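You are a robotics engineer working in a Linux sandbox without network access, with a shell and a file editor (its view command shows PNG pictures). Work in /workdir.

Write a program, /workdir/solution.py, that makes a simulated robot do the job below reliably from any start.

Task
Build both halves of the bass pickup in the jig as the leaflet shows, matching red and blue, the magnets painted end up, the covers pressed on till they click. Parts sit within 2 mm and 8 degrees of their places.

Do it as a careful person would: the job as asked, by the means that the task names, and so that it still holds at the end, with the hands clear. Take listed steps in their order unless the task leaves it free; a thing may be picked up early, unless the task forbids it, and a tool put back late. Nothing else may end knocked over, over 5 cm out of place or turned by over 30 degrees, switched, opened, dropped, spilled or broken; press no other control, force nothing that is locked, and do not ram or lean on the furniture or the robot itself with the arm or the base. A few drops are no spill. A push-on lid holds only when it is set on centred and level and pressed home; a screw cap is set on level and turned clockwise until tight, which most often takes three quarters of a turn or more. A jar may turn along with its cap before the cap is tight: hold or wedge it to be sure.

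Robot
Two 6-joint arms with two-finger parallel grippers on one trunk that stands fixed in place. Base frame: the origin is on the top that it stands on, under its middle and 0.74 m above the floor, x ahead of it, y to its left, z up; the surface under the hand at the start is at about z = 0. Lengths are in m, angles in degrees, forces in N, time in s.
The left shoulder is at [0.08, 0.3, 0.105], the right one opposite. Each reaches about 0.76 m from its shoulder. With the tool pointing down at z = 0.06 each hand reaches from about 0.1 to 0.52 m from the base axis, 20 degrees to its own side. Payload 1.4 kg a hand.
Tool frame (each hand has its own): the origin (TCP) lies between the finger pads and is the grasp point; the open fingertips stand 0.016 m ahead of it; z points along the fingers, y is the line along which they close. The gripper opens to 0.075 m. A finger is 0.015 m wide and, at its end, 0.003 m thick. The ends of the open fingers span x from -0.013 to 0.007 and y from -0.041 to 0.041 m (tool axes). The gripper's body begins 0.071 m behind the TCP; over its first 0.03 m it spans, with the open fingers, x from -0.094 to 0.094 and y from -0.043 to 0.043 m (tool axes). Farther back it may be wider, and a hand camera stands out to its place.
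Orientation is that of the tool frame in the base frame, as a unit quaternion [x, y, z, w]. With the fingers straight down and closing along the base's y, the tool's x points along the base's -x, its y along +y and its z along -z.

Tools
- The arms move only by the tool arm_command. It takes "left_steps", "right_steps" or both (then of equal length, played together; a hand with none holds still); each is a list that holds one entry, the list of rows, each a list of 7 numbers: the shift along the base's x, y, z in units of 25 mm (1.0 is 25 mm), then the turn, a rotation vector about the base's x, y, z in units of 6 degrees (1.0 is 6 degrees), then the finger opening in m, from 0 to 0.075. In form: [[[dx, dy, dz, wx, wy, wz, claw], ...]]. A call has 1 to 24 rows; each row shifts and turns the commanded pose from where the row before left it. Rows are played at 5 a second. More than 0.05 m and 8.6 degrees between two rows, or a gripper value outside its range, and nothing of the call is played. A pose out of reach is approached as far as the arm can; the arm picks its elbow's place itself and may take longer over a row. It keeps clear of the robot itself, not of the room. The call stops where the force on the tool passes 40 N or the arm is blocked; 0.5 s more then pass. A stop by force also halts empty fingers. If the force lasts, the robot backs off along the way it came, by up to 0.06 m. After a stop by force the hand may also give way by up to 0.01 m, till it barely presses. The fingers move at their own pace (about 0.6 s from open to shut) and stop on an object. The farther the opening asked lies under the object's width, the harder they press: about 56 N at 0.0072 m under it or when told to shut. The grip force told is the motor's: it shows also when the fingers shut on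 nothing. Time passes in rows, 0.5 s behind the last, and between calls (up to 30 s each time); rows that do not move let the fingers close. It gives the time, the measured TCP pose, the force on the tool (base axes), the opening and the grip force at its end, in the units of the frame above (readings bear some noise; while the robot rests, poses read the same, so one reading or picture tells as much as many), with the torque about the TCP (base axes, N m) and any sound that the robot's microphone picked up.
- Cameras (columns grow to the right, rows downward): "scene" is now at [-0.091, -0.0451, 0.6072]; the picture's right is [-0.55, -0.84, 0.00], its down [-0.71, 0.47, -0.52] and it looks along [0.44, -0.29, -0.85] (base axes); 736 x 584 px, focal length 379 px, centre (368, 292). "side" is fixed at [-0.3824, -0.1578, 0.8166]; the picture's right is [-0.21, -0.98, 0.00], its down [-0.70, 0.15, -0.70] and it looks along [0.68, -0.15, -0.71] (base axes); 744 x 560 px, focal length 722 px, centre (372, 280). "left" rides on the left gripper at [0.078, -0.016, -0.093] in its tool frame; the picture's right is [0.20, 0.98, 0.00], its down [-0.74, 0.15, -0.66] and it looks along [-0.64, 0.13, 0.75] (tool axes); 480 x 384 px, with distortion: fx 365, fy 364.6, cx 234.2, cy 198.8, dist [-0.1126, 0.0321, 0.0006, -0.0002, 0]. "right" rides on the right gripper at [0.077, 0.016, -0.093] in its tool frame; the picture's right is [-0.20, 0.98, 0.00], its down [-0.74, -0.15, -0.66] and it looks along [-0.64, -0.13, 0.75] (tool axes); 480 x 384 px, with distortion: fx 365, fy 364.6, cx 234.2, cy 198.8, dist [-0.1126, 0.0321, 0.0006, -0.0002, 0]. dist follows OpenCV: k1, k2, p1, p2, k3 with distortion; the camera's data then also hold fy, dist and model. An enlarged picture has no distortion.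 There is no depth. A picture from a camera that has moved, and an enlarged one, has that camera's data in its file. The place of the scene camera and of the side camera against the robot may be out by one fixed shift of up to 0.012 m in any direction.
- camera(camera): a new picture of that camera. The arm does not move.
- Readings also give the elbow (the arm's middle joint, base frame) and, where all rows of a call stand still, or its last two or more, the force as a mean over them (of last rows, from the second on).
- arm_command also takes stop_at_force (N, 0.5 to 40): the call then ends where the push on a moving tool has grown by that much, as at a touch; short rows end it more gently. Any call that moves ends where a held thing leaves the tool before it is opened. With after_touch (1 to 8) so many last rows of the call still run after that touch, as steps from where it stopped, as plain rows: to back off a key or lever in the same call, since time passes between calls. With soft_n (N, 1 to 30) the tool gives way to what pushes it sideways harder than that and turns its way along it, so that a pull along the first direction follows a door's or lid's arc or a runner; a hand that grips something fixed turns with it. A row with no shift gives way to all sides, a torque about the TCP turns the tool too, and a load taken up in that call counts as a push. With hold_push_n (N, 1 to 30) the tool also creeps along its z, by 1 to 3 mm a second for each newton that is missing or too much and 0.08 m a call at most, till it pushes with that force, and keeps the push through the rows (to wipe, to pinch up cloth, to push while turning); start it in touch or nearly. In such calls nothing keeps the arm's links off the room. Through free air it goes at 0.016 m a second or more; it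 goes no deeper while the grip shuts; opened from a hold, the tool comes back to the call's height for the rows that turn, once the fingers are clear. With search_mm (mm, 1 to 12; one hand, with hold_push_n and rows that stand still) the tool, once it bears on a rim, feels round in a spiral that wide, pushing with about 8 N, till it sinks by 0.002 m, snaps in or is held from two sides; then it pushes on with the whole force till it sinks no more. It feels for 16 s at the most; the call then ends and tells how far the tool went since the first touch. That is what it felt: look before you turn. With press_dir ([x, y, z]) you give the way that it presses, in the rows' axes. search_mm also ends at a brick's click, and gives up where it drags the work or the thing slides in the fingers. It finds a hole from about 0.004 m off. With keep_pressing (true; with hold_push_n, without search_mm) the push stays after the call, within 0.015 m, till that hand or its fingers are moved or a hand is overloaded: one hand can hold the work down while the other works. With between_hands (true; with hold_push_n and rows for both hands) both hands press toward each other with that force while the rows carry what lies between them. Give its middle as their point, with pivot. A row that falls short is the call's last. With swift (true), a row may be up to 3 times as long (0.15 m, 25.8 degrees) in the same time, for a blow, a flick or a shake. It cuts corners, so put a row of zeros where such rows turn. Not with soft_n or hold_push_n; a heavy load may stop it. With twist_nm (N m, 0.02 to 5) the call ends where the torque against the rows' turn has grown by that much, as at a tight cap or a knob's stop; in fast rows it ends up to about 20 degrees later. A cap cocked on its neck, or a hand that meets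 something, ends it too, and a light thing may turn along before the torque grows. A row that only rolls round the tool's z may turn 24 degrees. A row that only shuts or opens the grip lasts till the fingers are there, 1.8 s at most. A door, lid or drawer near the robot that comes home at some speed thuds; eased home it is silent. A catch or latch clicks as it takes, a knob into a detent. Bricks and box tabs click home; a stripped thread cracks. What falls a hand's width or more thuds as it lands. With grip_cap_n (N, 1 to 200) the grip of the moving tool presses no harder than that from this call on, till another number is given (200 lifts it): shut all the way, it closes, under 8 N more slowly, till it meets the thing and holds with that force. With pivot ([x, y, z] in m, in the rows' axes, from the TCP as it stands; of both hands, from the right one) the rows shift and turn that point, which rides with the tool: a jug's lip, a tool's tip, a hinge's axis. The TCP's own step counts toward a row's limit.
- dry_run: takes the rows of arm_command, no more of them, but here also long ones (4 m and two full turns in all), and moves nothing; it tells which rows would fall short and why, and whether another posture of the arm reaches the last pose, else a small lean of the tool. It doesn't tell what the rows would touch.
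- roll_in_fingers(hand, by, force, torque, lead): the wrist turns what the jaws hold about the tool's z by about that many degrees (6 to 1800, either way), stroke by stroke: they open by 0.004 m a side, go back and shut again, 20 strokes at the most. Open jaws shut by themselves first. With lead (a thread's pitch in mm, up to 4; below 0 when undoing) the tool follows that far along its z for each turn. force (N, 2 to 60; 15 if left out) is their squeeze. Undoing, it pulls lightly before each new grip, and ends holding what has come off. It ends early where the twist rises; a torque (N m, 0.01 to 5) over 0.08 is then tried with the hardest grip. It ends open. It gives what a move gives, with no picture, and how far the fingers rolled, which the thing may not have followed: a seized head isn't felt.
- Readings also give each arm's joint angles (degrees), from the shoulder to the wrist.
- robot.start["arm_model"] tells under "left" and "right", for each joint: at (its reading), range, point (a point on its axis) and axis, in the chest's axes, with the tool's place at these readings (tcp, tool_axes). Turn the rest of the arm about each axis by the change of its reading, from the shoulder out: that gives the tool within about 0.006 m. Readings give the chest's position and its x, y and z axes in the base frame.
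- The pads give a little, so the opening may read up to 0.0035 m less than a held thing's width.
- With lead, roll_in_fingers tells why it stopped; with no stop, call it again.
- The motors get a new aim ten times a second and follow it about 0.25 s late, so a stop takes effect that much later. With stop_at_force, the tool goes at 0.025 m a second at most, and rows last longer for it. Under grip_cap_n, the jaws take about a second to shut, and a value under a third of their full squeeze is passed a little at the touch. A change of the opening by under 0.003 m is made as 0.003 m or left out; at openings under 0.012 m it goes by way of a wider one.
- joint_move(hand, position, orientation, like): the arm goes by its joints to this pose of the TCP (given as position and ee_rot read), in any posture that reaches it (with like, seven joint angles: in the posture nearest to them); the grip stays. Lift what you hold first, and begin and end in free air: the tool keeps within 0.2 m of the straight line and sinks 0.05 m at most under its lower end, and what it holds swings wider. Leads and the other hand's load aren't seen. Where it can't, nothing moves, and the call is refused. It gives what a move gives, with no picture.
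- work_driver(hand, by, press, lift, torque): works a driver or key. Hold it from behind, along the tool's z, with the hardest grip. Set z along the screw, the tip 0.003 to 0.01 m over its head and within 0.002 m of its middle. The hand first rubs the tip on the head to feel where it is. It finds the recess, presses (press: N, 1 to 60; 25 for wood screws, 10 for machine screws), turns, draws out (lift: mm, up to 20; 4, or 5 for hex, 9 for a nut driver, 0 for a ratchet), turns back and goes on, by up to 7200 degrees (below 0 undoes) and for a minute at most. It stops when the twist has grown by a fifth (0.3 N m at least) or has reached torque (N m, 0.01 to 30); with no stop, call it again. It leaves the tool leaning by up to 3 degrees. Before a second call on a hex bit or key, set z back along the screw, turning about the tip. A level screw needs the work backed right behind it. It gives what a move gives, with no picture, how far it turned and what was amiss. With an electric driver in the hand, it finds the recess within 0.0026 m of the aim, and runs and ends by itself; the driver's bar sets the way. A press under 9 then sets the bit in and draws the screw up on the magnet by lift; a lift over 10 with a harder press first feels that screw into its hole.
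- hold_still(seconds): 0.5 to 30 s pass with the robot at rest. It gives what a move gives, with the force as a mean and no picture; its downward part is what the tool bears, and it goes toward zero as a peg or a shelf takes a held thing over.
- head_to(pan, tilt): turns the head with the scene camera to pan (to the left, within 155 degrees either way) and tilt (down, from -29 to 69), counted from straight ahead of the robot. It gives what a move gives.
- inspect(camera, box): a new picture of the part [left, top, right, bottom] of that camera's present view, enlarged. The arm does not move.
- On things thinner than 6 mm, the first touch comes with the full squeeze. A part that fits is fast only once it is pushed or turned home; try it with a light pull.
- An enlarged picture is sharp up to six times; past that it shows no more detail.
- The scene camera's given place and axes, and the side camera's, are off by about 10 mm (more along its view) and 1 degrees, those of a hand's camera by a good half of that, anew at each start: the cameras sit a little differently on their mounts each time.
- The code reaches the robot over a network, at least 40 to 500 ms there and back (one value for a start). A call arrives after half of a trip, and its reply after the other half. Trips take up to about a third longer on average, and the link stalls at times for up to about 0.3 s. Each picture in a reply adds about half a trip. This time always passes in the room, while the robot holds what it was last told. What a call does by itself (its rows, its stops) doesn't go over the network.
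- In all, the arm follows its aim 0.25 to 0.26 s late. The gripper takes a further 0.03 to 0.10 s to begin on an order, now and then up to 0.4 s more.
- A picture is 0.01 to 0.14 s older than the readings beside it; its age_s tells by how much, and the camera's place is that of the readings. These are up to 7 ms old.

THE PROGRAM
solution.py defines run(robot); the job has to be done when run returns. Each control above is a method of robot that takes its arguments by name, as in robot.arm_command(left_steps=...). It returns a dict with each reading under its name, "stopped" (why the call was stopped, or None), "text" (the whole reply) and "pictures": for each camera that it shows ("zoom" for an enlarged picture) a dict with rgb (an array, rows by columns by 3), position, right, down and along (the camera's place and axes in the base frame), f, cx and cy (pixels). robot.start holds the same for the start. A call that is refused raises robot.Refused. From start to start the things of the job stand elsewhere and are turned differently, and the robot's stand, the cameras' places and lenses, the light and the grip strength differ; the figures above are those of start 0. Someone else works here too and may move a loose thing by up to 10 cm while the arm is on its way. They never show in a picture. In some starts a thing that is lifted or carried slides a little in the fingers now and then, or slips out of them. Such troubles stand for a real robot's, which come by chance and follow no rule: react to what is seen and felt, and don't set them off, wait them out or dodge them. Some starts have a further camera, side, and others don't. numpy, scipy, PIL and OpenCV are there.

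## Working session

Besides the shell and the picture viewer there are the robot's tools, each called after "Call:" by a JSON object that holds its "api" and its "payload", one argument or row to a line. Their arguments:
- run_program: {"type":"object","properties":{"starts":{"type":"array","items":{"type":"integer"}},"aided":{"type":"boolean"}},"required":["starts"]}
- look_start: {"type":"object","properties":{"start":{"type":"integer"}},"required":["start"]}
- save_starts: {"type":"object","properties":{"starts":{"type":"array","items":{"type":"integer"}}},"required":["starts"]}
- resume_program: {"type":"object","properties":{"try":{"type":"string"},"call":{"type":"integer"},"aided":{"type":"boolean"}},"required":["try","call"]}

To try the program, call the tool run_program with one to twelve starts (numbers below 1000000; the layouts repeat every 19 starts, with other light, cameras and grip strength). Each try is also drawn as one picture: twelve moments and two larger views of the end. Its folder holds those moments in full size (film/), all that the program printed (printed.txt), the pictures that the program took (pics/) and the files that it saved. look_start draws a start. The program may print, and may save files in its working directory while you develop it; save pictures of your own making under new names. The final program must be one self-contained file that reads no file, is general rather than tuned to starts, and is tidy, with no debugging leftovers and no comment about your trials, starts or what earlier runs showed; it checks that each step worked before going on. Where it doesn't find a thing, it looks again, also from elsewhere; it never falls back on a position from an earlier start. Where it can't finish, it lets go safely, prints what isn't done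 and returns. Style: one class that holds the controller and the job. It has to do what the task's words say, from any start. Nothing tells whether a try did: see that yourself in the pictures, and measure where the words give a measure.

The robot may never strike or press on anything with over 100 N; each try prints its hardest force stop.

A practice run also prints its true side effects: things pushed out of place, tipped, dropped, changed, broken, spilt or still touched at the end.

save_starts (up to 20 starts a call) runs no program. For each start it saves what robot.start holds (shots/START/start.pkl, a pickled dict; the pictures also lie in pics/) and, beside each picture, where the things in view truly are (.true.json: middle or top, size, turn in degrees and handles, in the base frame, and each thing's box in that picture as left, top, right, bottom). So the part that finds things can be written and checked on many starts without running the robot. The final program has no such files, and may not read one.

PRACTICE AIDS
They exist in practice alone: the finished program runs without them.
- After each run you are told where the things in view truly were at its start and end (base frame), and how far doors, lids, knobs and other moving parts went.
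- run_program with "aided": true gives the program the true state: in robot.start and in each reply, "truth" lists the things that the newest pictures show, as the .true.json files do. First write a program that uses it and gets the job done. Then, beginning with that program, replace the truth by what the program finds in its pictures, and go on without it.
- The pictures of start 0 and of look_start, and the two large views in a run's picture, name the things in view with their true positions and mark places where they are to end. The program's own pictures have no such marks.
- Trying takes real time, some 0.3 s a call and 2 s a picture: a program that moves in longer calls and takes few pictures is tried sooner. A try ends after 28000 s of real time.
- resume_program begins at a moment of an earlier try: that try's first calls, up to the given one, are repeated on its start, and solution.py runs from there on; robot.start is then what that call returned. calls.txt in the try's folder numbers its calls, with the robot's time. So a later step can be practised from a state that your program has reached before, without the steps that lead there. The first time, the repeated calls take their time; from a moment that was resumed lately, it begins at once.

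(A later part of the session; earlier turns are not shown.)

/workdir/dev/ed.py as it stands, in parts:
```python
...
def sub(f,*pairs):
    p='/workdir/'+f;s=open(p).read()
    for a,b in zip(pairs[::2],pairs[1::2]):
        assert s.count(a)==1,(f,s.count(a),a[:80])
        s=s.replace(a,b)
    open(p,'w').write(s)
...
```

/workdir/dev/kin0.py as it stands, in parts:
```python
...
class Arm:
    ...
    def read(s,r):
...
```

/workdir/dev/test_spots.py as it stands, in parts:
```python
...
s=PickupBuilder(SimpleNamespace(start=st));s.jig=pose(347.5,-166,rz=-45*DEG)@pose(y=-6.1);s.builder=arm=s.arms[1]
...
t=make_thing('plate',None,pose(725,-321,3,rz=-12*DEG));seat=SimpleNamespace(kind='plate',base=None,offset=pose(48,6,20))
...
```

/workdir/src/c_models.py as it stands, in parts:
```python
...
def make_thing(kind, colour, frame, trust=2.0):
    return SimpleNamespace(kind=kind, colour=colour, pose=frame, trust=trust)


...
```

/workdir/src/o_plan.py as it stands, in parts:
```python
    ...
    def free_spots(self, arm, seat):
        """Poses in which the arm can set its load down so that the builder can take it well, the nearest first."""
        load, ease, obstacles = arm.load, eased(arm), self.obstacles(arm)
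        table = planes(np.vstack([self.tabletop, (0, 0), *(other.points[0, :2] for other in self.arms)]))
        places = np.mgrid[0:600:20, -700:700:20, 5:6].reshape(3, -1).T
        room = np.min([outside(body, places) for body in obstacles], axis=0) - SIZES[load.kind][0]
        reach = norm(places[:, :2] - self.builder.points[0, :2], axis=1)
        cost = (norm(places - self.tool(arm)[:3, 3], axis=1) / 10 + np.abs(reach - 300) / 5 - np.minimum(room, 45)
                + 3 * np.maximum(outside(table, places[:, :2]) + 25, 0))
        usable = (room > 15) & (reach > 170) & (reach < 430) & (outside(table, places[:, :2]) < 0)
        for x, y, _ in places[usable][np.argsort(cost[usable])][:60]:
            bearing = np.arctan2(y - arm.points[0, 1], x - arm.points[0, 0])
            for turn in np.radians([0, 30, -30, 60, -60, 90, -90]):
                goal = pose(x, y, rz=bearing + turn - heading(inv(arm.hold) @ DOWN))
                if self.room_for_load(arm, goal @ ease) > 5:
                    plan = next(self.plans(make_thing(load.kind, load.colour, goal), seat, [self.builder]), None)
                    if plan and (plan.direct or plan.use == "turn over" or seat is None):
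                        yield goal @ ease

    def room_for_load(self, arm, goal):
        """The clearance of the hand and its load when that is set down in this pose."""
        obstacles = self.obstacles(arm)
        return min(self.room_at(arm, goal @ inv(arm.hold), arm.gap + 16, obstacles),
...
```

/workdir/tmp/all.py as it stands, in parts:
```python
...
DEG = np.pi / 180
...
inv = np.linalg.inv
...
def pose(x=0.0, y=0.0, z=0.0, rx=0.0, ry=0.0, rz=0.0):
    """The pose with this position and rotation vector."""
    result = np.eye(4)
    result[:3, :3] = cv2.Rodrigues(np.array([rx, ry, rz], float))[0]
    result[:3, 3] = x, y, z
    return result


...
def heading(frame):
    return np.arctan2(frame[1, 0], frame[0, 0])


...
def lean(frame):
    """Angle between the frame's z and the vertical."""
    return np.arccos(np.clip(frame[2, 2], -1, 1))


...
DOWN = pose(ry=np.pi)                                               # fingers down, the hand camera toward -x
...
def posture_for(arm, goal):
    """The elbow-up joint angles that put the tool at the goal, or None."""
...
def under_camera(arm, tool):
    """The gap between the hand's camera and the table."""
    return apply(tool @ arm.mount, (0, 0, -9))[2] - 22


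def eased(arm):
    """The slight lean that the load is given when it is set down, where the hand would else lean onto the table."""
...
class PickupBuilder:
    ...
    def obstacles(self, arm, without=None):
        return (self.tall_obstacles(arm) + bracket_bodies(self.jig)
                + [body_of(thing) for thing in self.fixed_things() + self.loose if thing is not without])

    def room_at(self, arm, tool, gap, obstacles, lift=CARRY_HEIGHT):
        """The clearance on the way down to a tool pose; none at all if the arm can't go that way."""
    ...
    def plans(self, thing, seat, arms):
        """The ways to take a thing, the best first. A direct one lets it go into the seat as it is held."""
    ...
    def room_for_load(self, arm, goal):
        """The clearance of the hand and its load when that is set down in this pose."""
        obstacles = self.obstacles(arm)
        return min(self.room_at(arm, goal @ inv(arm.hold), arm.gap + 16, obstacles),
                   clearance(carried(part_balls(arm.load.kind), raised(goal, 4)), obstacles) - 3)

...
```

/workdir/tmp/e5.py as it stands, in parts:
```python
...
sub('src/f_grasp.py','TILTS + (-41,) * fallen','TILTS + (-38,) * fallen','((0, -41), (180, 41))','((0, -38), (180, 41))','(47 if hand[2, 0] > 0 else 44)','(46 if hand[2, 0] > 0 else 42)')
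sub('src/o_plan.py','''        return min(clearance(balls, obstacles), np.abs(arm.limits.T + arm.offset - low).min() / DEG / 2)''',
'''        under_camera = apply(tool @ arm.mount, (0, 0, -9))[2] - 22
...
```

```bash
cd /workdir && cat src/p_job.py src/z_run.py; cat dev/hooks.py; cat dev/test_turn.py
```

```text
    # ------------------------------------------------------------ handling parts

    def hover(self, thing, seat):
        """Brings an open hand over a thing, and returns the plan for taking it."""
        for leeway in (1.0, 0.4):
            refused = []
            for plan in self.plans(thing, seat, self.arms):
                if not any(other.arm is plan.arm and apart(other.tool, plan.tool) < 3 for other in refused):
                    self.engage(plan.arm)
                    plan.arm.opening, plan.leeway = float(plan.opening), leeway
                    if self.travel(plan.arm, thing.pose @ plan.tool, CARRY_HEIGHT, leeway):
                        return plan
                    refused.append(plan)
        self.give_up_on(thing, "is out of the hands' reach")

    def aim(self, thing, seat):
        """Hovers over a thing till the plan for it still holds after a look from near, and returns that plan."""
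        for needed in np.linspace(0.5, -SQUEEZE, 5):
            plan, kind = self.hover(thing, seat), thing.kind
            arm, planned = plan.arm, thing.pose @ plan.tool
            self.note(self.look(arm), self.fingers(arm))
            self.relocate(arm, thing, 5)
            tool = thing.pose @ plan.tool
            if (thing.kind == kind and apart(planned, tool) < 50
                    and self.room_at(arm, tool, plan.opening, self.obstacles(arm, thing), 40) > needed
                    and self.first_refused(arm, postures_round(posture_for(arm, tool), plan.leeway)) is None):
                return plan
        raise Setback(f"there is no sure way to take the {thing.kind}")

    def pick(self, thing, seat):
        """Takes a loose thing and lifts it."""
        plan = self.aim(thing, seat)
        arm, planned = plan.arm, thing.pose @ plan.tool
        self.shunned.append(planned)
        self.settle(arm, withdrawn(planned, 15), 3)
        self.relocate(arm, thing, 2)
        if apart(planned, thing.pose @ plan.tool) > 40:
            raise Setback(f"the {thing.kind} lies otherwise than it seemed")
        self.settle(arm, raised(thing.pose @ plan.tool, 3 * (thing.kind == "fallen magnet" and thing.pose[2, 3] > 8)))
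        if thing.kind == "fallen magnet":       # so low that the fingertips have to feel for what it lies on
            self.set_fingers(arm, plan.width + 8)
            self.touch_down(arm, 3)
            thing.pose[2, 3] = (self.tool(arm) @ plan.hold)[2, 3] + TIP_HEIGHTS[thing.kind]
        self.set_fingers(arm, 0, grip_cap_n=GRIP)
        if not -4 < arm.gap - plan.width < 1.5:
            raise Setback(f"the fingers missed the {thing.kind}")
        self.forget(thing)
        self.shunned.pop()
        miss = coordinates(inv(self.tool(arm)) @ thing.pose @ inv(plan.hold))
        arm.load, arm.hold = thing, pose(*miss * (1, 0, 1, 0, 1, 0)) @ plan.hold      # the pads centre and square it
        if plan.use == "turn over":
            thing.kind, arm.hold = turned_over(thing.kind, arm.hold)
        self.rise(arm, CARRY_HEIGHT)
        return plan

    def let_go(self, arm):
        arm.load = None
        self.set_fingers(arm, min(arm.gap + 12, 75))
        self.rise(arm, max(30, 80 - self.tool(arm)[2, 3]))

    def put_down(self, arm, seat):
        """Sets the load down where it can be taken well."""
        self.measure_hold(arm)
        for goal in islice(self.free_spots(arm, seat), 20):
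            if not self.travel(arm, goal @ inv(arm.hold), CARRY_HEIGHT):
                continue
            self.measure_hold(arm)
            self.note(self.look(arm), self.fingers(arm) + [grown(body_of(arm.load), 3)])
            if self.room_for_load(arm, goal) > 2:
                self.settle(arm, raised(goal, 5) @ inv(arm.hold), 1.5)
                self.touch_down(arm)
                arm.load.pose = levelled(self.tool(arm) @ arm.hold, 0)
                self.loose.append(arm.load)
                self.let_go(arm)
                return
        raise Setback(f"there is no room to set the {arm.load.kind} down")

    def riders(self, thing):
        """The loose magnets that rest on a thing."""
        return [other for other in self.loose if "magnet" in other.kind and thing.kind in FLOORS
                and rests_on(other.pose[:3, 3], thing, 0)]

    def clear(self, thing):
        """Takes the magnets that rest on a thing off to the table."""
        for rider in self.riders(thing):
            self.put_down(self.pick(rider, None).arm, None)

    def fetch(self, seat):
        """Gets a part for the seat into the builder's hand, held so that it can go in."""
        def bother(thing):
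            return norm(thing.pose[:2, 3] - seat_pose(seat, self.jig)[:2, 3]) + 2000 * max(0, 1.45 - thing.trust)

        for _ in range(6):
            if not self.stock(sort_of(seat)):
                self.search(sort_of(seat))
            thing = min(self.stock(sort_of(seat)), key=bother)
            self.clear(thing)
            plan = self.pick(thing, seat)
            if plan.direct:
                return
            self.put_down(plan.arm, seat)
        raise Setback(f"the {seat.kind} could not be taken in a way that fits the jig")

    def insert(self, seat):
        """Guides the builder's load into its seat, measuring both in the same pictures, and lets go of it."""
        arm, load, depth = self.builder, self.builder.load, ENTRY_DEPTHS[seat.kind]
        goal, jig = self.approach(seat, arm.hold, self.tall_obstacles(arm)), self.jig
        if goal is None or not self.travel(arm, goal @ inv(arm.hold), max(depth + 22, CARRY_HEIGHT - goal[2, 3])):
            raise Setback(f"the {seat.kind} can't be brought to the jig as it is held")
        seat.visited = True

        def miss():
            load.pose = self.tool(arm) @ arm.hold
            return coordinates(inv(goal) @ load.pose)

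        def measure(thorough=False):
            nonlocal goal, jig
            view = self.look(arm, apply(jig, (*NESTS[seat.half], 28)), 130 if thorough else 110)
            if (thorough or seat.kind != "magnet") and not self.measure_hold(arm, None if thorough else view):
                raise Setback(f"the {seat.kind} is not to be made out in the fingers")
            miss()
            jig = self.measure_jig(arm, view, jig, load, thorough)
            if seat.kind == "magnet":
                self.measure_seated(view, jig, seat.base, self.fingers(arm) + [body_of(load)])
            goal = turned_like(seat.kind, seat_pose(seat, jig), load.pose)
            return miss()

        for side in SIDE_STEPS:
            measure(thorough=True)
            for _ in range(3):
                self.straight(arm, raised(goal, depth + 3.5) @ inv(arm.hold), 0.3)
                if abs(miss()[2] - depth - 3.5) < 2 and np.abs(miss()[3:]).max() < 1.2 * DEG:
                    break
            for _ in range(2):
                measure()
                if not self.trim(arm, arm.hold, raised(goal, depth) @ pose(*side), (np.inf, 0.35, 0.35, 0.35)):
                    break
            self.nudge(arm, self.tool(arm) @ arm.hold, raised(goal, depth - 3.5), (0, np.inf, np.inf, np.inf),
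                       speed=0.06, free=False)
            if miss()[2] < depth - 1 or norm(miss()[:2] - side) < 1.2:
                self.straight(arm, raised(goal, 3 if seat.kind == "magnet" else -3) @ inv(arm.hold), 0.15, free=False)
            left = measure()
            if left[2] < SEATED[seat.kind] and norm(left[:2]) < 2.5 and norm(left[3:5]) < 4 * DEG:
                self.let_go(arm)
                return
            if seat.kind == "magnet":       # it stands on the coil, which tells its distance from the camera
                load.pose[:3, 3] = at_height((self.tool(arm) @ arm.mount)[:3, 3], load.pose[:3, 3], goal[2, 3] + depth)
                arm.hold = inv(self.tool(arm)) @ load.pose
            self.rise(arm, depth + 8 - miss()[2])
        raise Setback(f"the {seat.kind} would not go in")

    def revisit(self, seat):
        """Brings the builder's empty hand back over a seat."""
        arm = self.builder
        self.engage(arm)
        arm.opening = 42.0
        for tilt in (0, 10, 18):
            hold = inv(pose(z=20, ry=-tilt * DEG) @ pose(z=FINGERTIP) @ DOWN)
            goal = self.approach(seat, hold, self.tall_obstacles(arm))
            if goal is not None and self.travel(arm, goal @ inv(hold), 25):
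                return
        raise Setback("the hand can't be brought over the jig")

    def seated_part(self, seat):
        """The part that the hand's camera shows in the seat, or None. One that lies askew counts as loose."""
        arm, part = self.builder, make_thing(seat.kind, seat.colour, seat_pose(seat, np.eye(4)))
        for thing in self.stock(sort_of(seat)):
            if norm((thing.pose - self.jig @ part.pose)[:2, 3]) < SIZES[seat.kind][1]:
                self.forget(thing)
        if seat.kind == "cover" and self.clicks > seat.clicks:
            return part
        view = self.look(arm, apply(self.jig, (*NESTS[seat.half], 28)), 120)
        jig = self.measure_jig(arm, view, self.jig, make_thing(seat.kind, None, self.jig @ part.pose), True)
        if seat.kind == "magnet":
            coil = self.measure_seated(view, jig, seat.base, self.fingers(arm) + [body_of(part, jig)])
            if coil.share > 0.7 and len(metal_on(view, coil, self.fingers(arm))) > METAL_AREA:
                self.note(view, self.fingers(arm), sort_of(seat))
                self.outdated = not self.riders(make_thing("coil", None, coil.pose))
                raise Setback("a magnet lies on the coil")
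            mouth = raised(seat_pose(seat, jig), SIZES["coil"][2])
            return part if hole_is_empty(view, mouth, self.fingers(arm)) is False else None
        level = self.measure_seated(view, jig, part, self.fingers(arm))
        blockers = self.fingers(arm) + bracket_bodies(jig) + [body_of(other, jig) for other in self.built]
        free = fit_thing(view, make_thing(seat.kind, seat.colour, level.pose), (2, 3, 3, 2), 1.5, blockers)
        proud = apply(inv(level.pose), corners_of(make_thing(seat.kind, None, free.pose)))[::2, 2].max()
        if free.share > max(0.6, level.share + 0.08) and free.merit > 1.2 * level.merit and proud > SEATED[seat.kind] + 0.6:
            self.loose.append(make_thing(seat.kind, seat.colour, free.pose))
            return None
        return part if level.share > 0.55 or (free.share > 0.65 and apart(level.pose, free.pose) < 8) else None

    def press(self, seat, place):
        """Presses with both fingertips on a cover, at that place along it, until it clicks or the force is high."""
        arm, hold = self.builder, inv(pose(place + 1, 0, SIZES["cover"][2] + FINGERTIP) @ DOWN)
        goal = turned_like("cover", seat_pose(seat, self.jig), self.tool(arm) @ hold)
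        arm.opening = 16.0
        self.settle(arm, raised(goal, 14) @ inv(hold), 2)
        view = self.look(arm, goal[:3, 3], 110)
        jig = self.measure_jig(arm, view, self.jig, make_thing("cover", None, raised(goal, 1)), True)
        goal = turned_like("cover", seat_pose(seat, jig), goal)
        self.settle(arm, raised(goal, 6) @ inv(hold))
        self.nudge(arm, self.tool(arm), goal @ inv(hold), 0.5, speed=0.08, free=False)
        rest, lead = arm.command, -jacobian(arm, links(arm, arm.angles), apply(goal, (place, 0, 0)))[2] / STIFFNESS
        for push in range(4, 45, 4):
            self.play(arm, [rest + lead * force for force in (push - 2, push, push, push)])
            if self.clicks > seat.clicks or arm.force[2] > 33:
                break
        self.play(arm, [rest + lead * force for force in np.linspace(push, 0, 6)])
        self.rise(arm, 30)

    def recover(self):
        """Brings the arms back to a known state, empty or with the load lifted."""
        for arm in self.arms:
            if is_parked(arm):
                continue
            self.regain(arm)
            if arm.opening == 0 and (arm.load is None or arm.gap < 3):
                arm.load, self.outdated = None, self.outdated or arm.load is not None
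                self.set_fingers(arm, min(arm.gap + 12, 75))
            if self.tool(arm)[2, 3] < 75:
                self.rise(arm, 85 - self.tool(arm)[2, 3])

    def persist(self, step, *arguments, attempts=10):
        """Does a step, and begins it anew after each setback."""
        for attempt in range(attempts):
            try:
                if attempt:
                    self.recover()
                return step(*arguments)
            except (Setback, self.robot.Refused) as setback:
                print(f"Setback: {setback}")
        raise Failure("there were too many setbacks")

    # ------------------------------------------------------------ the job

    def prepare(self):
        self.search()
        self.builder = min(self.arms, key=lambda arm: norm(arm.points[0, :2] - self.jig[:2, 3]))
        self.calibrate(self.builder)
        if not self.builder.sightings:
            raise Setback("the hand's camera does not show the jig")

    def unload(self, seat=None):
        for arm in self.arms:
            if arm.load is not None:
                self.put_down(arm, seat if seat and sort_of(arm.load) == sort_of(seat) else None)

    def fill(self, seat):
        """Puts a part into the seat, going on from wherever a setback has left that, and returns the part."""
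        self.unload(seat)
        sort, part = sort_of(seat), None
        if self.outdated:
            self.dropped.add(sort)
            self.search(sort)
            self.outdated = False
        if seat.kind == "magnet":
            self.clear(make_thing("coil", None, self.jig @ seat.base.pose))
        if seat.visited or (seat.kind == "magnet" and sort in self.dropped and self.lacks(sort)):
            self.revisit(seat)
            part, seat.visited = self.seated_part(seat), False
        if part is None:
            self.fetch(seat)
            self.insert(seat)
            part = self.seated_part(seat)
        if part is not None and seat.kind == "cover":
            for place in (0, 8, -8):
                if self.clicks == seat.clicks:
                    self.press(seat, place)
            if self.clicks == seat.clicks:
                seat.visited = False
                self.loose.append(make_thing("cover", None, raised(self.jig @ part.pose, 1)))
                raise Setback("the cover did not click")
        if part is None:
            self.outdated = self.lacks(sort)
            raise Setback(f"the {seat.kind} is not in its place")
        return part

    def install(self, kind, colour, half, base, offset):
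        """Puts one part into its seat, at that offset from the base part or the jig."""
        seat = SimpleNamespace(kind=kind, colour=colour, half=half, base=base, offset=offset,
                               visited=False, clicks=self.clicks)
        self.built.append(self.persist(self.fill, seat))
        return self.built[-1]

    def build(self):
        """The leaflet's steps, in its order."""
        self.persist(self.prepare)
        plates = {half: self.install("plate", None, half, None, pose(*NESTS[half], JIG_TOP)) for half in NESTS}
        coils = {half: self.install("coil", half, half, plates[half], pose(z=PLATE_FLOOR)) for half in NESTS}
        for half in NESTS:
            for x in HOLES:
                self.install("magnet", half, half, coils[half], pose(x))
        for half in NESTS:
            self.install("cover", None, half, coils[half], pose(z=SIZES["plate"][2] - PLATE_FLOOR))

    def stand_down(self):
        """Sets down what is still held, if need be right under the hand, and takes the hands clear."""
        try:
            self.unload()
        except Setback:
            self.recover()
        for arm in self.arms:
            if arm.load is not None:
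                self.touch_down(arm, 40)
                self.let_go(arm)
            self.park(arm)

    def run(self):
        try:
            self.build()
        except Failure as failure:
            built = [part.kind for part in self.built]
            missing = [f"{count - built.count(kind)} {kind}(s)" for kind, count in PART_COUNTS.items()
                       if built.count(kind) < count]
            print(f"Not done, because {failure}. Still to go in: {', '.join(missing)}.")
            with suppress(Setback, self.robot.Refused):
                self.recover()
        try:
            self.persist(self.stand_down, attempts=3)
        except Failure:
            print("The hands could not be taken clear.")


def run(robot):
    PickupBuilder(robot).run()


import pickle, time, traceback, sys
np.set_printoptions(precision=1,suppress=True,linewidth=200)
U=np.array([1,1,1,1/DEG,1/DEG,1/DEG])
_fit_edges,_fit_around=fit_edges,fit_around
VERB=False;T0=time.time();LIMIT=3000
DEV=SimpleNamespace(depth=0,shares=[],me=None)
def _rec(view,model,f,blockers,guess):
    DEV.shares.append(f.share)
    if hasattr(view,'shot'):
        eye=view.pose[:3,3];P=apply(f.pose,model(apply(inv(f.pose),eye))[:,:3])
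        view.shot['fits'].append(dict(pose=f.pose,guess=guess,share=f.share,px=project(view,apply(inv(view.pose),P[~hidden(P,blockers,eye)])).astype(np.float32)))
def fit_edges(view,model,guess,spread,reaches,blockers=(),anchor=None):
    f=_fit_edges(view,model,guess,spread,reaches,blockers,anchor)
    if not DEV.depth: _rec(view,model,f,blockers,guess)
    return f
def fit_around(view,model,guess,spread,reaches,blockers=(),*a,**k):
    DEV.depth+=1;f=_fit_around(view,model,guess,spread,reaches,blockers,*a,**k);DEV.depth-=1
    if not DEV.depth: _rec(view,model,f,blockers,guess)
    return f
_fit_thing=fit_thing
def fit_thing(view,thing,spread,doubt,blockers,*a,**k):
    DEV.depth+=1;f=_fit_thing(view,thing,spread,doubt,blockers,*a,**k);DEV.depth-=1
    _rec(view,edges_of(thing),f,blockers,thing.pose);DEV.thing=f.share,coordinates(inv(thing.pose)@f.pose)*U;return f
class Spy:
    def __init__(s,r): s.r=r;s.start=r.start;s.Refused=r.Refused;s.n=0;s.t=0;s.truth=None
    def __getattr__(s,name):
        def call(**k):
            if time.time()-T0>LIMIT: raise RuntimeError('dev time limit')
            s.n+=1;r=getattr(s.r,name)(**k);s.t=r.get('t',s.t)
            if r.get('pictures') and 'truth' in r: s.truth=r['truth']['things'] if isinstance(r['truth'],dict) else r['truth']
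            if name in('arm_command','joint_move','hold_still'):
                for l in r['text'].split('\n'):
                    if not l.startswith(('t:','left_','right_','chest','head pan','left joints allow','right joints allow','stops so far')): DEV.me.log('TEXT',l[:300])
            if name=='dry_run' and 'fall short' in r['text']: DEV.me.log('DRY',r['text'][:160].replace('\n','|').replace(' would fall short',''))
            return r
        return call
class Dev(PickupBuilder):
    shift=0
    def __init__(s,robot):
        DEV.me=s;s.shots=[];s.moves=[];s.states={};super().__init__(Spy(robot))
    def log(s,*a): print('%d/%.0f'%(s.robot.n,s.robot.t),*a)
    def tr(s,kind,p):
        L=[t for t in s.robot.truth or [] if t['name'].endswith(kind.split()[-1])]
        if not L: return ''
        t=min(L,key=lambda t:norm(np.array(t['centre'])*1000-p-s.shift));return 'true %s %s %s'%([round(x*1000) for x in (*t['centre'][:2],t['foot_top_z'][0],t['centre'][2]-t['size'][2]/2)],t['yaw'],t['tilt'])
    def look(s,arm,point=None,span=None):
        v=super().look(arm,point,span);tags=[f.name for f in traceback.extract_stack()[-6:-1] if f.name not in('look_at',)]
        v.shot=dict(n=s.robot.n,t=s.robot.t,tag=' '.join(dict.fromkeys(tags[-3:])),cam=v.pose,tool=s.tool(arm),gap=arm.gap,fits=[],truth=s.robot.truth,fingers=s.fingers(arm),load=arm.load and (arm.load.kind,arm.load.colour));s.shots.append(v.shot);return v
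    def search(s,w=None):
        s.log('SEARCH');super().search(w)
    def note(s,*a):
        k=len(s.loose);super().note(*a)
        if s.loose[k:]: s.log(' found',' '.join('%s%s(%.0f,%.0f,%.0f|%.1f)'%((t.colour or '_')[0],t.kind[:3],*t.pose[:3,3],t.trust) for t in s.loose[k:]))
    def sight_jig(s,arm):
        super().sight_jig(arm);s.log(' cal',arm.name,len(arm.sightings),'%.2f'%arm.mount_share,arm.offset/DEG,arm.shift,arm.mount[:3,3])
    def hover(s,thing,seat):
        p=super().hover(thing,seat);G=inv(p.hold)@DOWN;s.log(' hover',thing.kind,thing.pose[:3,3],p.arm.name,'direct' if p.direct else p.use.upper(),'tilt %.0f'%(lean(thing.pose@G)/DEG),'open',p.opening,'cost %.0f'%p.cost,'q',(p.arm.angles/DEG).round());return p
    def relocate(s,arm,thing,doubt):
        T=thing.pose
        try:
            super().relocate(arm,thing,doubt)
            if thing.kind=='coil' and s.robot.truth: s.shift=min((np.array(t['centre'])*1000-thing.pose[:3,3] for t in s.robot.truth),key=norm)*[1,1,0]
        finally: s.log('  reloc',*['%.2f'%f['share'] for f in s.shots[-1]['fits'][::max(1,len(s.shots[-1]['fits'])-1)]],coordinates(inv(T)@thing.pose)*U,thing.kind[:3],'z %.1f'%thing.pose[2,3],s.tr(thing.kind,T[:3,3]))
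    def measure_hold(s,arm,view=None,*a,**k):
        H=arm.hold
        try: return super().measure_hold(arm,view,*a,**k)
        finally:
            s.hs=DEV.shares[-1]
            if view is None: s.log('  hold %.2f'%s.hs,np.r_[arm.hold[:3,3]-H[:3,3],coordinates(arm.hold@inv(H))[3:]/DEG],'gap %.1f'%arm.gap)
    def measure_jig(s,arm,view,jig,new,thorough=False):
        J=super().measure_jig(arm,view,jig,new,thorough)
        if arm.load is not None:
            g=turned_like(new.kind,seat_pose(s.seat,J),new.pose);s.log('   m %.2f %.2f'%(s.hs,DEV.shares[-1]),coordinates(inv(g)@new.pose)*U,'F',arm.force,s.tr(new.kind,new.pose[:3,3]+[0,0,8]))
        return J
    def insert(s,seat):
        s.seat=seat;return super().insert(seat)
    def seated_part(s,seat,*a):
        p=None
        try: p=super().seated_part(seat,*a);return p
        finally: s.log('  CHECK',*(['%.2f'%f['share'] for f in s.shots[-1]['fits']]),'' if seat.kind=='magnet' else DEV.thing[1],p and coordinates(inv(seat_pose(seat,np.eye(4)))@p.pose)*U,s.tr(seat.kind,seat_pose(seat,s.jig)[:3,3]))
    def put_down(s,arm,seat):
        super().put_down(arm,seat);s.log(' put down',s.loose[-1].pose[:3,3])
    def play(s,arm,c,**k):
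        if s.drop:
            rows=s.rows(arm,c);i=min(int(s.drop*(len(rows)-3)),21);s.drop=None;rows=rows[:i+3]
            for r,_ in rows[i:]: r[6]=(arm.gap+9)/1000
            r=s.robot.arm_command(**{arm.name+'_steps':[[r for r,_ in rows]]});arm.command=rows[-1][1];s.take_reading(r)
            L,arm.load=arm.load,None;s.set_fingers(arm,0);arm.load=L;raise Setback('TEST drop row %d at %s'%(i,(inv(s.jig)@s.tool(arm))[:3,3]))
        r=super().play(arm,c,**k);s.moves and s.moves[-1]['plays'].append((c,arm.motors))
        if sys._getframe(1).f_code.co_name=='press': s.log('   press F',arm.force,s.tool(arm)[:3,3],'lean %.1f'%(lean(s.tool(arm)@DOWN)/DEG),'lead',(arm.command-arm.motors)/DEG)
        return r
    def nudge(s,arm,*a,**k):
        q=arm.angles;s.want=None;r=super().nudge(arm,*a,**k)
        if r and VERB: s.log('      n',*('%s'%(x[FINE_JOINTS]/DEG).round(2).tolist() for x in(s.want-q,arm.angles-q,arm.lag[1],arm.lag[-1])))
        return r
    def move(s,arm,path,*a,**k):
        s.want=path and path[-1];m=dict(n=s.robot.n,by=[f.name for f in traceback.extract_stack()[-7:-1]],arm=arm.name,q0=arm.angles,c0=arm.command,path=path,lag={k:v.copy() for k,v in arm.lag.items()},offset=arm.offset,plays=[]);s.moves.append(m)
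        try: return super().move(arm,path,*a,**k)
        finally:
            m['q1']=arm.angles
            if path:
                m['err']=e=s.tool(arm)[:3,3]-tool_pose(arm,path[-1])[:3,3]
                if norm(e)>7: s.log('    off',e,m['by'][-1])
    def install(s,kind,colour,half,*a):
        s.log('INSTALL',kind,half);return super().install(kind,colour,half,*a)
    def travel(s,arm,tool,height=0.,*a):
        k=len(s.built)
        if START>=DROPS and START<1000 and arm.load is not None and k not in s.tested and (k in(4+START%4,8+START//4%4) or k==[0,1,2,3,12,13][START%6]):
            s.tested.add(k);s.drop=RNG.uniform(.8 if 3<k<12 else .4,1)
        return super().travel(arm,tool,height,*a)
    drop=None
    tested=set()
    def work(s):
        if not 700<=START<800: return s.run()
        s.persist(s.prepare)
        for kind in('plate','cover'):
            up='upturned '+kind;EDGES[kind],EDGES[up]=EDGES[up],EDGES[kind];s.log('FLIP',kind)
            t=min(s.stock((kind,None)),key=lambda t:norm(t.pose[:2,3]-s.jig[:2,3]));t.kind=up
            seat=SimpleNamespace(kind=kind,colour=None,half='red',base=None,offset=pose(*NESTS['red'],JIG_TOP))
            note=s.note;s.note=lambda *a:None
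            for _ in range(5):
                if t.kind!=kind: s.put_down(s.pick(t,seat).arm,seat);s.log('NOW',t.kind)
            EDGES[kind],EDGES[up]=EDGES[up],EDGES[kind];s.note=note;p=t.pose[:3,3];s.forget(t);s.dropped.add((kind,None))
            others=s.stock((kind,None))
            for o in others: o.trust=.9
            s.search((kind,None));t=min(s.stock((kind,None)),key=lambda t:norm(t.pose[:3,3]-p));s.log('BACK',t.kind)
            for _ in range(5):
                if t.kind!=kind: s.put_down(s.pick(t,seat).arm,seat);s.log('NOW',t.kind)
            s.aim(t,seat)
    def touch_down(s,arm,*a):
        z=s.tool(arm)[2,3];n=s.robot.n;super().touch_down(arm,*a);s.log('  touch %d steps %.1f'%(s.robot.n-n,s.tool(arm)[2,3]-z),'F',arm.force,'lean %.0f'%(lean(s.tool(arm)@DOWN)/DEG),'load %.1f'%(lean(s.tool(arm)@arm.hold)/DEG) if arm.load else '')
import os
RNG=np.random.default_rng();DROPS=900;START=int("0"+"".join(filter(str.isdigit,os.getcwd().split("start")[-1])))
def run(robot):
    e=Dev(robot);t=time.time()
    try: getattr(e,'work',e.build)()
    except Exception: print(traceback.format_exc())
    e.log('END built',len(e.built),'real %.0f cpu %.0f'%(time.time()-t,time.process_time()))
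    pickle.dump(e.moves,open('moves.pkl','wb'));pickle.dump(e.shots,open('shots.pkl','wb'));print(' '*3000)
exec(open('/workdir/dev/test_spots.py').read().split("t=make_thing('plate'")[0])
for kind in('plate','cover'):
  for P in (pose(305,139,rz=.3),pose(300,40,rz=1.5)):
    t=make_thing('upturned '+kind,None,P);seat=SimpleNamespace(kind=kind,base=None,offset=pose(48,6,20));own=pose(z=SIZES[kind][2],rx=np.pi)
    for k in range(5):
        t0=time.time();p=next(s.plans(t,seat,s.arms));T=t.pose@p.tool
        print(t.kind,t.pose[:2,3],p.arm.name,p.use,p.direct,'lean %.0f'%(lean(T@DOWN)/DEG),'room %.1f'%s.room_at(p.arm,T,p.opening,s.obstacles(p.arm)),'tips',apply(T,np.vstack(finger_bodies(62)))[:,2].min().round(1),'own tilt %.0f'%(lean(t.pose@own)/DEG))
        if p.direct: break
        a=p.arm;a.load=t;a.hold=p.hold;a.gap=p.width;a.angles=posture_for(a,withdrawn(T,52));H=a.hold@own
        if p.use=='turn over': t.kind,a.hold=turned_over(t.kind,a.hold)
        own=inv(a.hold)@H;g=next(s.free_spots(a,seat));t.pose=levelled(g,0);T=g@inv(a.hold)
        print('   ease %.0f'%(lean(g)/DEG),(posture_for(a,T)/DEG).round(),'tips',apply(T,np.vstack(finger_bodies(62)))[:,2].min().round(1),'%.1fs'%(time.time()-t0))
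```

```bash
cd /workdir && cat dev/test_spots.py; sh dev/mk.sh; timeout 500 python3 dev/test_turn.py 2>&1 | tail -20; cat dev/test_fallen2.py; cat dev/ed.py; cat dev/lg.sh dev/ev.sh
```

```text
exec(open('/workdir/dev/tools.py').read())
import time
st=pickle.load(open('/workdir/shots/16/start.pkl','rb'))
s=PickupBuilder(SimpleNamespace(start=st));s.jig=pose(347.5,-166,rz=-45*DEG)@pose(y=-6.1);s.builder=arm=s.arms[1]
arm.offset=np.radians([-1.2,-.1,-.3,-3,-.5,-.6]);sh=np.array([-26.1,3.1,-.1]);arm.points=arm.points+sh;arm.tool=pose(*sh)@arm.tool;arm.shift=sh;arm.mount[:3,3]=81.7,19.1,-93.5
L=[('holder',None,154,-56,-49),('holder',None,465,-398,-37),('cover',None,327,-368,-97),('cover',None,417,-35,5),('coil','red',240,-304,-31),('coil','blue',506,-259,54),('magnet','red',354,-81,0),('magnet','red',248,-51,0),('magnet','red',163,20,0),('magnet','blue',651,-219,0),('magnet','blue',559,-214,0),('magnet','blue',291,-217,0)]
s.loose=[make_thing(k,c,pose(x,y,rz=a*DEG)) for k,c,x,y,a in L];s.tabletop=[t.pose[:2,3] for t in s.loose]+[(724,-311),(305,139)]
s.leaflet=pose(591,18,rz=-46*DEG)@pose(y=-96)
t=make_thing('plate',None,pose(725,-321,3,rz=-12*DEG));seat=SimpleNamespace(kind='plate',base=None,offset=pose(48,6,20))
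p=next(s.plans(t,seat,s.arms));arm.load=t;arm.hold=p.hold;arm.gap=29.4;arm.angles=posture_for(arm,withdrawn(t.pose@p.tool,52))
print(lean(t.pose@p.tool@DOWN)/DEG,apply(p.tool,(1,0,16)))
T=eased(arm)@inv(arm.hold);print('under cam',apply(T@arm.mount,(0,0,-9))[2]-22,arm.limits/DEG)
for r in range(250,600,50):
    q=posture_for(arm,pose(*arm.points[0,:2]+(r,0))@T);print(r,None if q is None else (q/DEG).round())
t0=time.time()
for g in islice(s.free_spots(arm,seat),6): print(g[:2,3],heading(g)/DEG,s.room_for_load(arm,g),time.time()-t0)
print(time.time()-t0)
2026 solution.py
upturned plate [305. 139.] left turn over False lean 44 room 9.3 tips 1.8 own tilt 180
   ease 4 [ 32.  17. 129.  63.  59.  42.] tips 12.6 1.1s
tipped plate [120. 120.] right turn over False lean 44 room 7.9 tips 12.8 own tilt 90
Traceback (most recent call last):
  File "/workdir/dev/test_turn.py", line 11, in <module>
    own=inv(a.hold)@H;g=next(s.free_spots(a,seat));t.pose=levelled(g,0);T=g@inv(a.hold)
                        ~~~~^^^^^^^^^^^^^^^^^^^^^^
StopIteration
__name__='x';exec(open('/workdir/dev/test_fallen.py').read())
rng=np.random.default_rng(0)
for r,n,c in CASES+[('018_931',906,'b')]:
    s=load(r)[n];v=make_view(pic(s));v.pose=s['cam'];colour=dict(r='red',b='blue')[c];z=22 if n in(126,130,136,140) else 4
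    P=paint_at(v,colour,z);out=[];t0=time.time()
    sup=[make_thing('jig',None,pose(*P[:2]))]*(z>10)
    for k in range(3):
        g=at_height(v.pose[:3,3],P,z+10.7)-[0,0,14.7]+np.r_[rng.uniform(-7,7,2),0]
        f=fit_loose(v,make_thing('magnet',colour,pose(*g)),5,s['fingers'],sup);out.append('%s %.2f %4.0f'%(f.kind[:3],f.share,heading(f.pose)/DEG))
    print(r,n,out,'%.1f'%((time.time()-t0)/3));ims.append(draw(v,make_thing(f.kind,colour,f.pose),1.2,(200,170)))
mont(ims,'/workdir/tmp/a.png',6)
import sys
def sub(f,*pairs):
    p='/workdir/'+f;s=open(p).read()
    for a,b in zip(pairs[::2],pairs[1::2]):
        assert s.count(a)==1,(f,s.count(a),a[:80])
        s=s.replace(a,b)
    open(p,'w').write(s)
def fn(f,name,new):
    """replace the whole function or method"""
    import re
    p='/workdir/'+f;L=open(p).read().split('\n')
    I=[i for i,l in enumerate(L) if re.match(r'(    )?def %s\('%name,l)];assert len(I)==1,(f,name,I)
    i=I[0];ind=len(L[i])-len(L[i].lstrip());j=i+1
    while j<len(L) and (not L[j].strip() or len(L[j])-len(L[j].lstrip())>ind): j+=1
    while not L[j-1].strip(): j-=1
    new=new.strip('\n')
    if not new:
        while j<len(L)-1 and not L[j].strip(): j+=1
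    open(p,'w').write('\n'.join(L[:i]+(new.split('\n') if new else [])+L[j:]))
# usage: lg.sh run_start [from to] ; without range: only events
f=/workdir/runs/$(echo $1 | sed 's/_/_start/')/printed.txt
if [ -z "$2" ]; then grep -E 'Setback|Error|Failure|END|TEXT|not done|Not done' $f | cut -c1-${W:-130} | uniq -c | sed 's/^ *//'
else awk -F/ -v a=$2 -v b=$3 '/^[0-9]+\//{n=$1} n>=a && n<=b && $0!~/^ *$/' $f | sed 's/  */ /g;s/\[ /[/g' | cut -c1-${W:-150}; fi
# condensed log without measurements
sh /workdir/dev/lg.sh $1 $2 $3 | grep -v -E '^[0-9/]* (off|m|hold|press|cal) ' | sed 's/^[0-9/]* DRY \([a-z]*\).*(row [0-9]*: \([^;]*\);.*/DRY \1/;s/ open [0-9]*//;s/ q \[.*//;s/\. / /g;s/\.\]/]/g' | uniq -c | sed 's/^ *1 //;s/^ *//'
```

```bash
cd /workdir && cat > tmp/dbg.py <<'EOF'
src=open('/workdir/dev/test_turn.py').read()
try: exec(src)
except StopIteration:
    ease=eased(a);print('ease',lean(ease)/DEG, 'hand lean',lean(ease@inv(a.hold)@DOWN)/DEG, (inv(a.hold)@DOWN)[:3].round(2))
    for x,y in((120,120),(200,-150),(300,-450),(150,-500)):
        bearing=np.arctan2(y-a.points[0,1],x-a.points[0,0])
        goal=pose(x,y,rz=bearing-heading(inv(a.hold)@DOWN))
        T=goal@ease@inv(a.hold);q=posture_for(a,T)
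        print(x,y,None if q is None else (q/DEG).round(),s.room_at(a,T,a.gap+16,s.obstacles(a)),under_camera(a,T),s.room_for_load(a,goal@ease))
        p=next(s.plans(make_thing(t.kind,None,goal),seat,[s.builder]),None);print(p and (p.use,p.direct))
EOF
python3 tmp/dbg.py
```

```text
upturned plate [305. 139.] left turn over False lean 44 room 9.3 tips 1.8 own tilt 180
   ease 4 [ 32.  17. 129.  63.  59.  42.] tips 12.6 1.1s
tipped plate [120. 120.] right turn over False lean 44 room 7.9 tips 12.8 own tilt 90
ease 3.99999999999995 hand lean 42.0 [[ -0.     1.     0.     0.  ]
 [ -0.69   0.    -0.72 -14.2 ]
 [ -0.72  -0.     0.69  15.9 ]]
120 120 None -inf 127.91427455053861 -inf
('insert', True)
200 -150 None -inf 127.91427455053861 -inf
('insert', True)
300 -450 None -inf 127.91427455053861 -inf
('insert', True)
150 -500 None -inf 127.91427455053861 -inf
('insert', True)
```

```bash
cd /workdir && cat >> tmp/dbg.py <<'EOF'
print(a.limits/DEG)
for r in range(140,440,30):
    out=[]
    for turn in (0,30,60,75,90,105,115,-115,-105,-90,-75,-60):
        goal=pose(*a.points[0,:2]+(r,0),rz=turn*DEG-heading(inv(a.hold)@DOWN));T=goal@ease@inv(a.hold);q=posture_for(a,T)
        out.append('%5.1f'%s.room_at(a,T,a.gap+16,s.trunk))
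    print(r,*out)
EOF
python3 tmp/dbg.py | tail -17
```

```text
('insert', True)
[[-148.  173.]
 [ -88.  118.]
 [   2.  175.]
 [ -88.   88.]
 [   2.  178.]
 [-118.  118.]]
140  -inf  -inf  -inf   9.5  11.6 -13.9 -20.9 -20.9 -13.9  11.1   9.5  -inf
170  -inf  -inf  -inf  -inf  12.0  15.0   0.8   0.8  15.0  12.0  -inf  -inf
200  -inf  -inf  -inf  -inf  12.2  16.1  14.8  14.8  16.1  12.2  -inf  -inf
230  -inf  -inf  -inf  -inf  12.1  17.0  16.7  16.7  17.0  12.1  -inf  -inf
260  -inf  -inf  -inf  -inf  11.8  17.6  18.9  18.9  17.6  11.8  -inf  -inf
290  -inf  -inf  -inf  -inf  11.2  17.9  19.3  18.7  17.9  11.2  -inf  -inf
320  -inf  -inf  -inf  -inf  10.4  17.9  17.2  16.6  17.9  10.4  -inf  -inf
350  -inf  -inf  -inf  -inf  -inf  17.5  15.4  14.8  17.5  -inf  -inf  -inf
380  -inf  -inf  -inf  -inf  -inf  16.8  13.9  13.3  16.9  -inf  -inf  -inf
410  -inf  -inf  -inf  -inf  -inf  15.8  12.6  12.0  15.8  -inf  -inf  -inf
```

```bash
cd /workdir && python3 - <<'EOF'
exec(open('dev/ed.py').read())
sub('src/o_plan.py','[0, 30, -30, 60, -60, 90, -90]','[0, 30, -30, 60, -60, 90, -90, 105, -105]')
EOF
sh dev/mk.sh; timeout 550 python3 dev/test_turn.py 2>&1 | tail -30
```

```text
2026 solution.py
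upturned plate [305. 139.] left turn over False lean 44 room 9.3 tips 1.8 own tilt 180
   ease 4 [ 19.  20. 123.  52.  50.  68.] tips 12.6 1.6s
tipped plate [240.  80.] right turn over False lean 44 room 8.7 tips 12.8 own tilt 90
   ease 4 [48. 42. 90. 54. 48. 81.] tips 1.6 0.9s
plate [180. 100.] right insert True lean 10 room 15.4 tips 2.5 own tilt 0
upturned plate [300.  40.] right turn over False lean 44 room 7.6 tips 1.8 own tilt 180
Traceback (most recent call last):
  File "/workdir/dev/test_turn.py", line 11, in <module>
    own=inv(a.hold)@H;g=next(s.free_spots(a,seat));t.pose=levelled(g,0);T=g@inv(a.hold)
                        ~~~~^^^^^^^^^^^^^^^^^^^^^^
StopIteration
```

```bash
cd /workdir && python3 - <<'EOF'
exec(open('dev/ed.py').read())
sub('src/o_plan.py','places[usable][np.argsort(cost[usable])][:60]','places[usable][np.argsort(cost[usable])]')
EOF
sh dev/mk.sh; timeout 550 python3 dev/test_turn.py 2>&1 | tail -30
```

```text
2026 solution.py
upturned plate [305. 139.] left turn over False lean 44 room 9.3 tips 1.8 own tilt 180
   ease 4 [ 19.  20. 123.  52.  50.  68.] tips 12.6 1.5s
tipped plate [240.  80.] right turn over False lean 44 room 8.7 tips 12.8 own tilt 90
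   ease 4 [48. 42. 90. 54. 48. 81.] tips 1.6 0.8s
plate [180. 100.] right insert True lean 10 room 15.4 tips 2.5 own tilt 0
upturned plate [300.  40.] right turn over False lean 44 room 7.6 tips 1.8 own tilt 180
Traceback (most recent call last):
  File "/workdir/dev/test_turn.py", line 11, in <module>
    own=inv(a.hold)@H;g=next(s.free_spots(a,seat));t.pose=levelled(g,0);T=g@inv(a.hold)
                        ~~~~^^^^^^^^^^^^^^^^^^^^^^
StopIteration
```

```bash
cd /workdir && python3 - <<'EOF'
exec(open('dev/ed.py').read())
sub('src/o_plan.py','places[usable][np.argsort(cost[usable])]','places[usable][np.argsort(cost[usable])][:100]',
'''                    if plan and (plan.direct or plan.use == "turn over" or seat is None):
                        yield goal @ ease
''','''                    if plan and (plan.direct or plan.use == "turn over" or seat is None):
                        yield goal @ ease
                    elif plan:
                        makeshifts.append(goal @ ease)
        yield from makeshifts
''','load, ease, obstacles = arm.load, eased(arm), self.obstacles(arm)','load, ease, obstacles, makeshifts = arm.load, eased(arm), self.obstacles(arm), []')
EOF
sh dev/mk.sh; timeout 550 python3 dev/test_turn.py 2>&1 | tail -40
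```

```text
2029 solution.py
upturned plate [305. 139.] left turn over False lean 44 room 9.3 tips 1.8 own tilt 180
   ease 4 [ 19.  20. 123.  52.  50.  68.] tips 12.6 1.6s
tipped plate [240.  80.] right turn over False lean 44 room 8.7 tips 12.8 own tilt 90
   ease 4 [48. 42. 90. 54. 48. 81.] tips 1.6 0.8s
plate [180. 100.] right insert True lean 10 room 15.4 tips 2.5 own tilt 0
upturned plate [300.  40.] right turn over False lean 44 room 7.6 tips 1.8 own tilt 180
   ease 4 [48. 41. 89. 56. 48. 81.] tips 12.6 7.3s
tipped plate [180. 100.] right move False lean 10 room 14.6 tips 10.0 own tilt 90
   ease 0 [ 73.  34.  81.  56.  85. -29.] tips 10.0 0.3s
tipped plate [160. 100.] right turn over False lean 44 room 3.9 tips 12.8 own tilt 90
   ease 4 [48. 42. 90. 54. 48. 81.] tips 1.6 0.8s
plate [180. 100.] right insert True lean 10 room 15.4 tips 2.5 own tilt 0
upturned cover [305. 139.] right turn over False lean 44 room 2.1 tips 3.8 own tilt 180
   ease 4 [ 83.  42.  87.  57. 132. -82.] tips 12.6 7.7s
tipped cover [240.  80.] right move False lean 10 room 14.1 tips 10.0 own tilt 90
   ease 0 [55. 32. 85. 58. 99. 58.] tips 10.0 0.6s
tipped cover [260.  40.] right turn over False lean 44 room 5.2 tips 12.8 own tilt 90
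   ease 4 [50. 40. 92. 54. 48. 81.] tips 3.6 1.0s
cover [160. 100.] right insert True lean 10 room 15.7 tips 4.0 own tilt 0
upturned cover [300.  40.] right turn over False lean 44 room 9.6 tips 3.8 own tilt 180
   ease 4 [48. 41. 89. 56. 48. 81.] tips 12.6 7.7s
tipped cover [180. 100.] right move False lean 10 room 14.6 tips 10.0 own tilt 90
   ease 0 [ 73.  34.  81.  56.  85. -29.] tips 10.0 0.4s
tipped cover [160. 100.] right turn over False lean 44 room 3.9 tips 12.8 own tilt 90
   ease 4 [50. 40. 92. 54. 48. 81.] tips 3.6 0.5s
cover [160. 100.] right insert True lean 10 room 15.7 tips 4.0 own tilt 0
```

```bash
cd /workdir && sed -i "s/s\['fingers'\],sup)/s['fingers'],sup,False)/" dev/test_fallen2.py && (timeout 280 python3 dev/test_fallen2.py 2>&1 | tail -14) & cd /workdir && timeout 570 python3 dev/test_spot.py '013_*' 2>&1 | cut -c1-160 | tail -25; wait
```

```text
38 22s BAD  hol1.64(118,-98,0,0°) ODD MISSED
39 19s BAD  hol1.63(163,-28,0,0°) ODD MISSED
40 22s BAD ODD MISSED
42 17s BAD ODD MISSED
46 21s BAD bmag1.85(53,169,0,0°) ODD MISSED
47 21s BAD ODD MISSED
50 20s BAD ODD MISSED
51 15s BAD  hol1.63(98,36,0,0°) ODD MISSED
53 20s BAD ODD MISSED
54 18s BAD ODD MISSED
017_912 118 ['fal 0.87   -2', 'fal 0.91   -2', 'fal 0.91   -2'] 1.9
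017_912 122 ['fal 0.91   -2', 'fal 0.91   -2', 'fal 0.91   -2'] 2.9
017_912 126 ['fal 0.92  169', 'fal 0.92  169', 'fal 0.92  169'] 2.9
017_912 130 ['fal 0.91  169', 'fal 0.91  169', 'fal 0.91  169'] 2.9
017_917 112 ['fal 0.85  -86', 'fal 0.85  -86', 'fal 0.85  -86'] 2.5
017_917 116 ['fal 0.79  -88', 'fal 0.78  -88', 'fal 0.78  -88'] 2.9
017_917 120 ['fal 0.87 -139', 'fal 0.87 -140', 'fal 0.85 -140'] 2.3
017_917 124 ['fal 0.88 -140', 'fal 0.88 -140', 'fal 0.88 -140'] 3.4
017_917 128 ['fal 0.85 -136', 'fal 0.85 -136', 'fal 0.88 -136'] 2.7
017_917 132 ['fal 0.82 -139', 'fal 0.86 -139', 'fal 0.85 -137'] 3.2
017_917 136 ['fal 0.83 -170', 'fal 0.83 -170', 'fal 0.83 -170'] 1.8
017_917 140 ['fal 0.89 -171', 'fal 0.89 -171', 'fal 0.89 -171'] 2.4
017_99 467 ['fal 0.91  -12', 'fal 0.91  -12', 'fal 0.91  -12'] 2.5
018_931 906 ['fal 0.81    4', 'fal 0.81    4', 'fal 0.81    4'] 1.3
```

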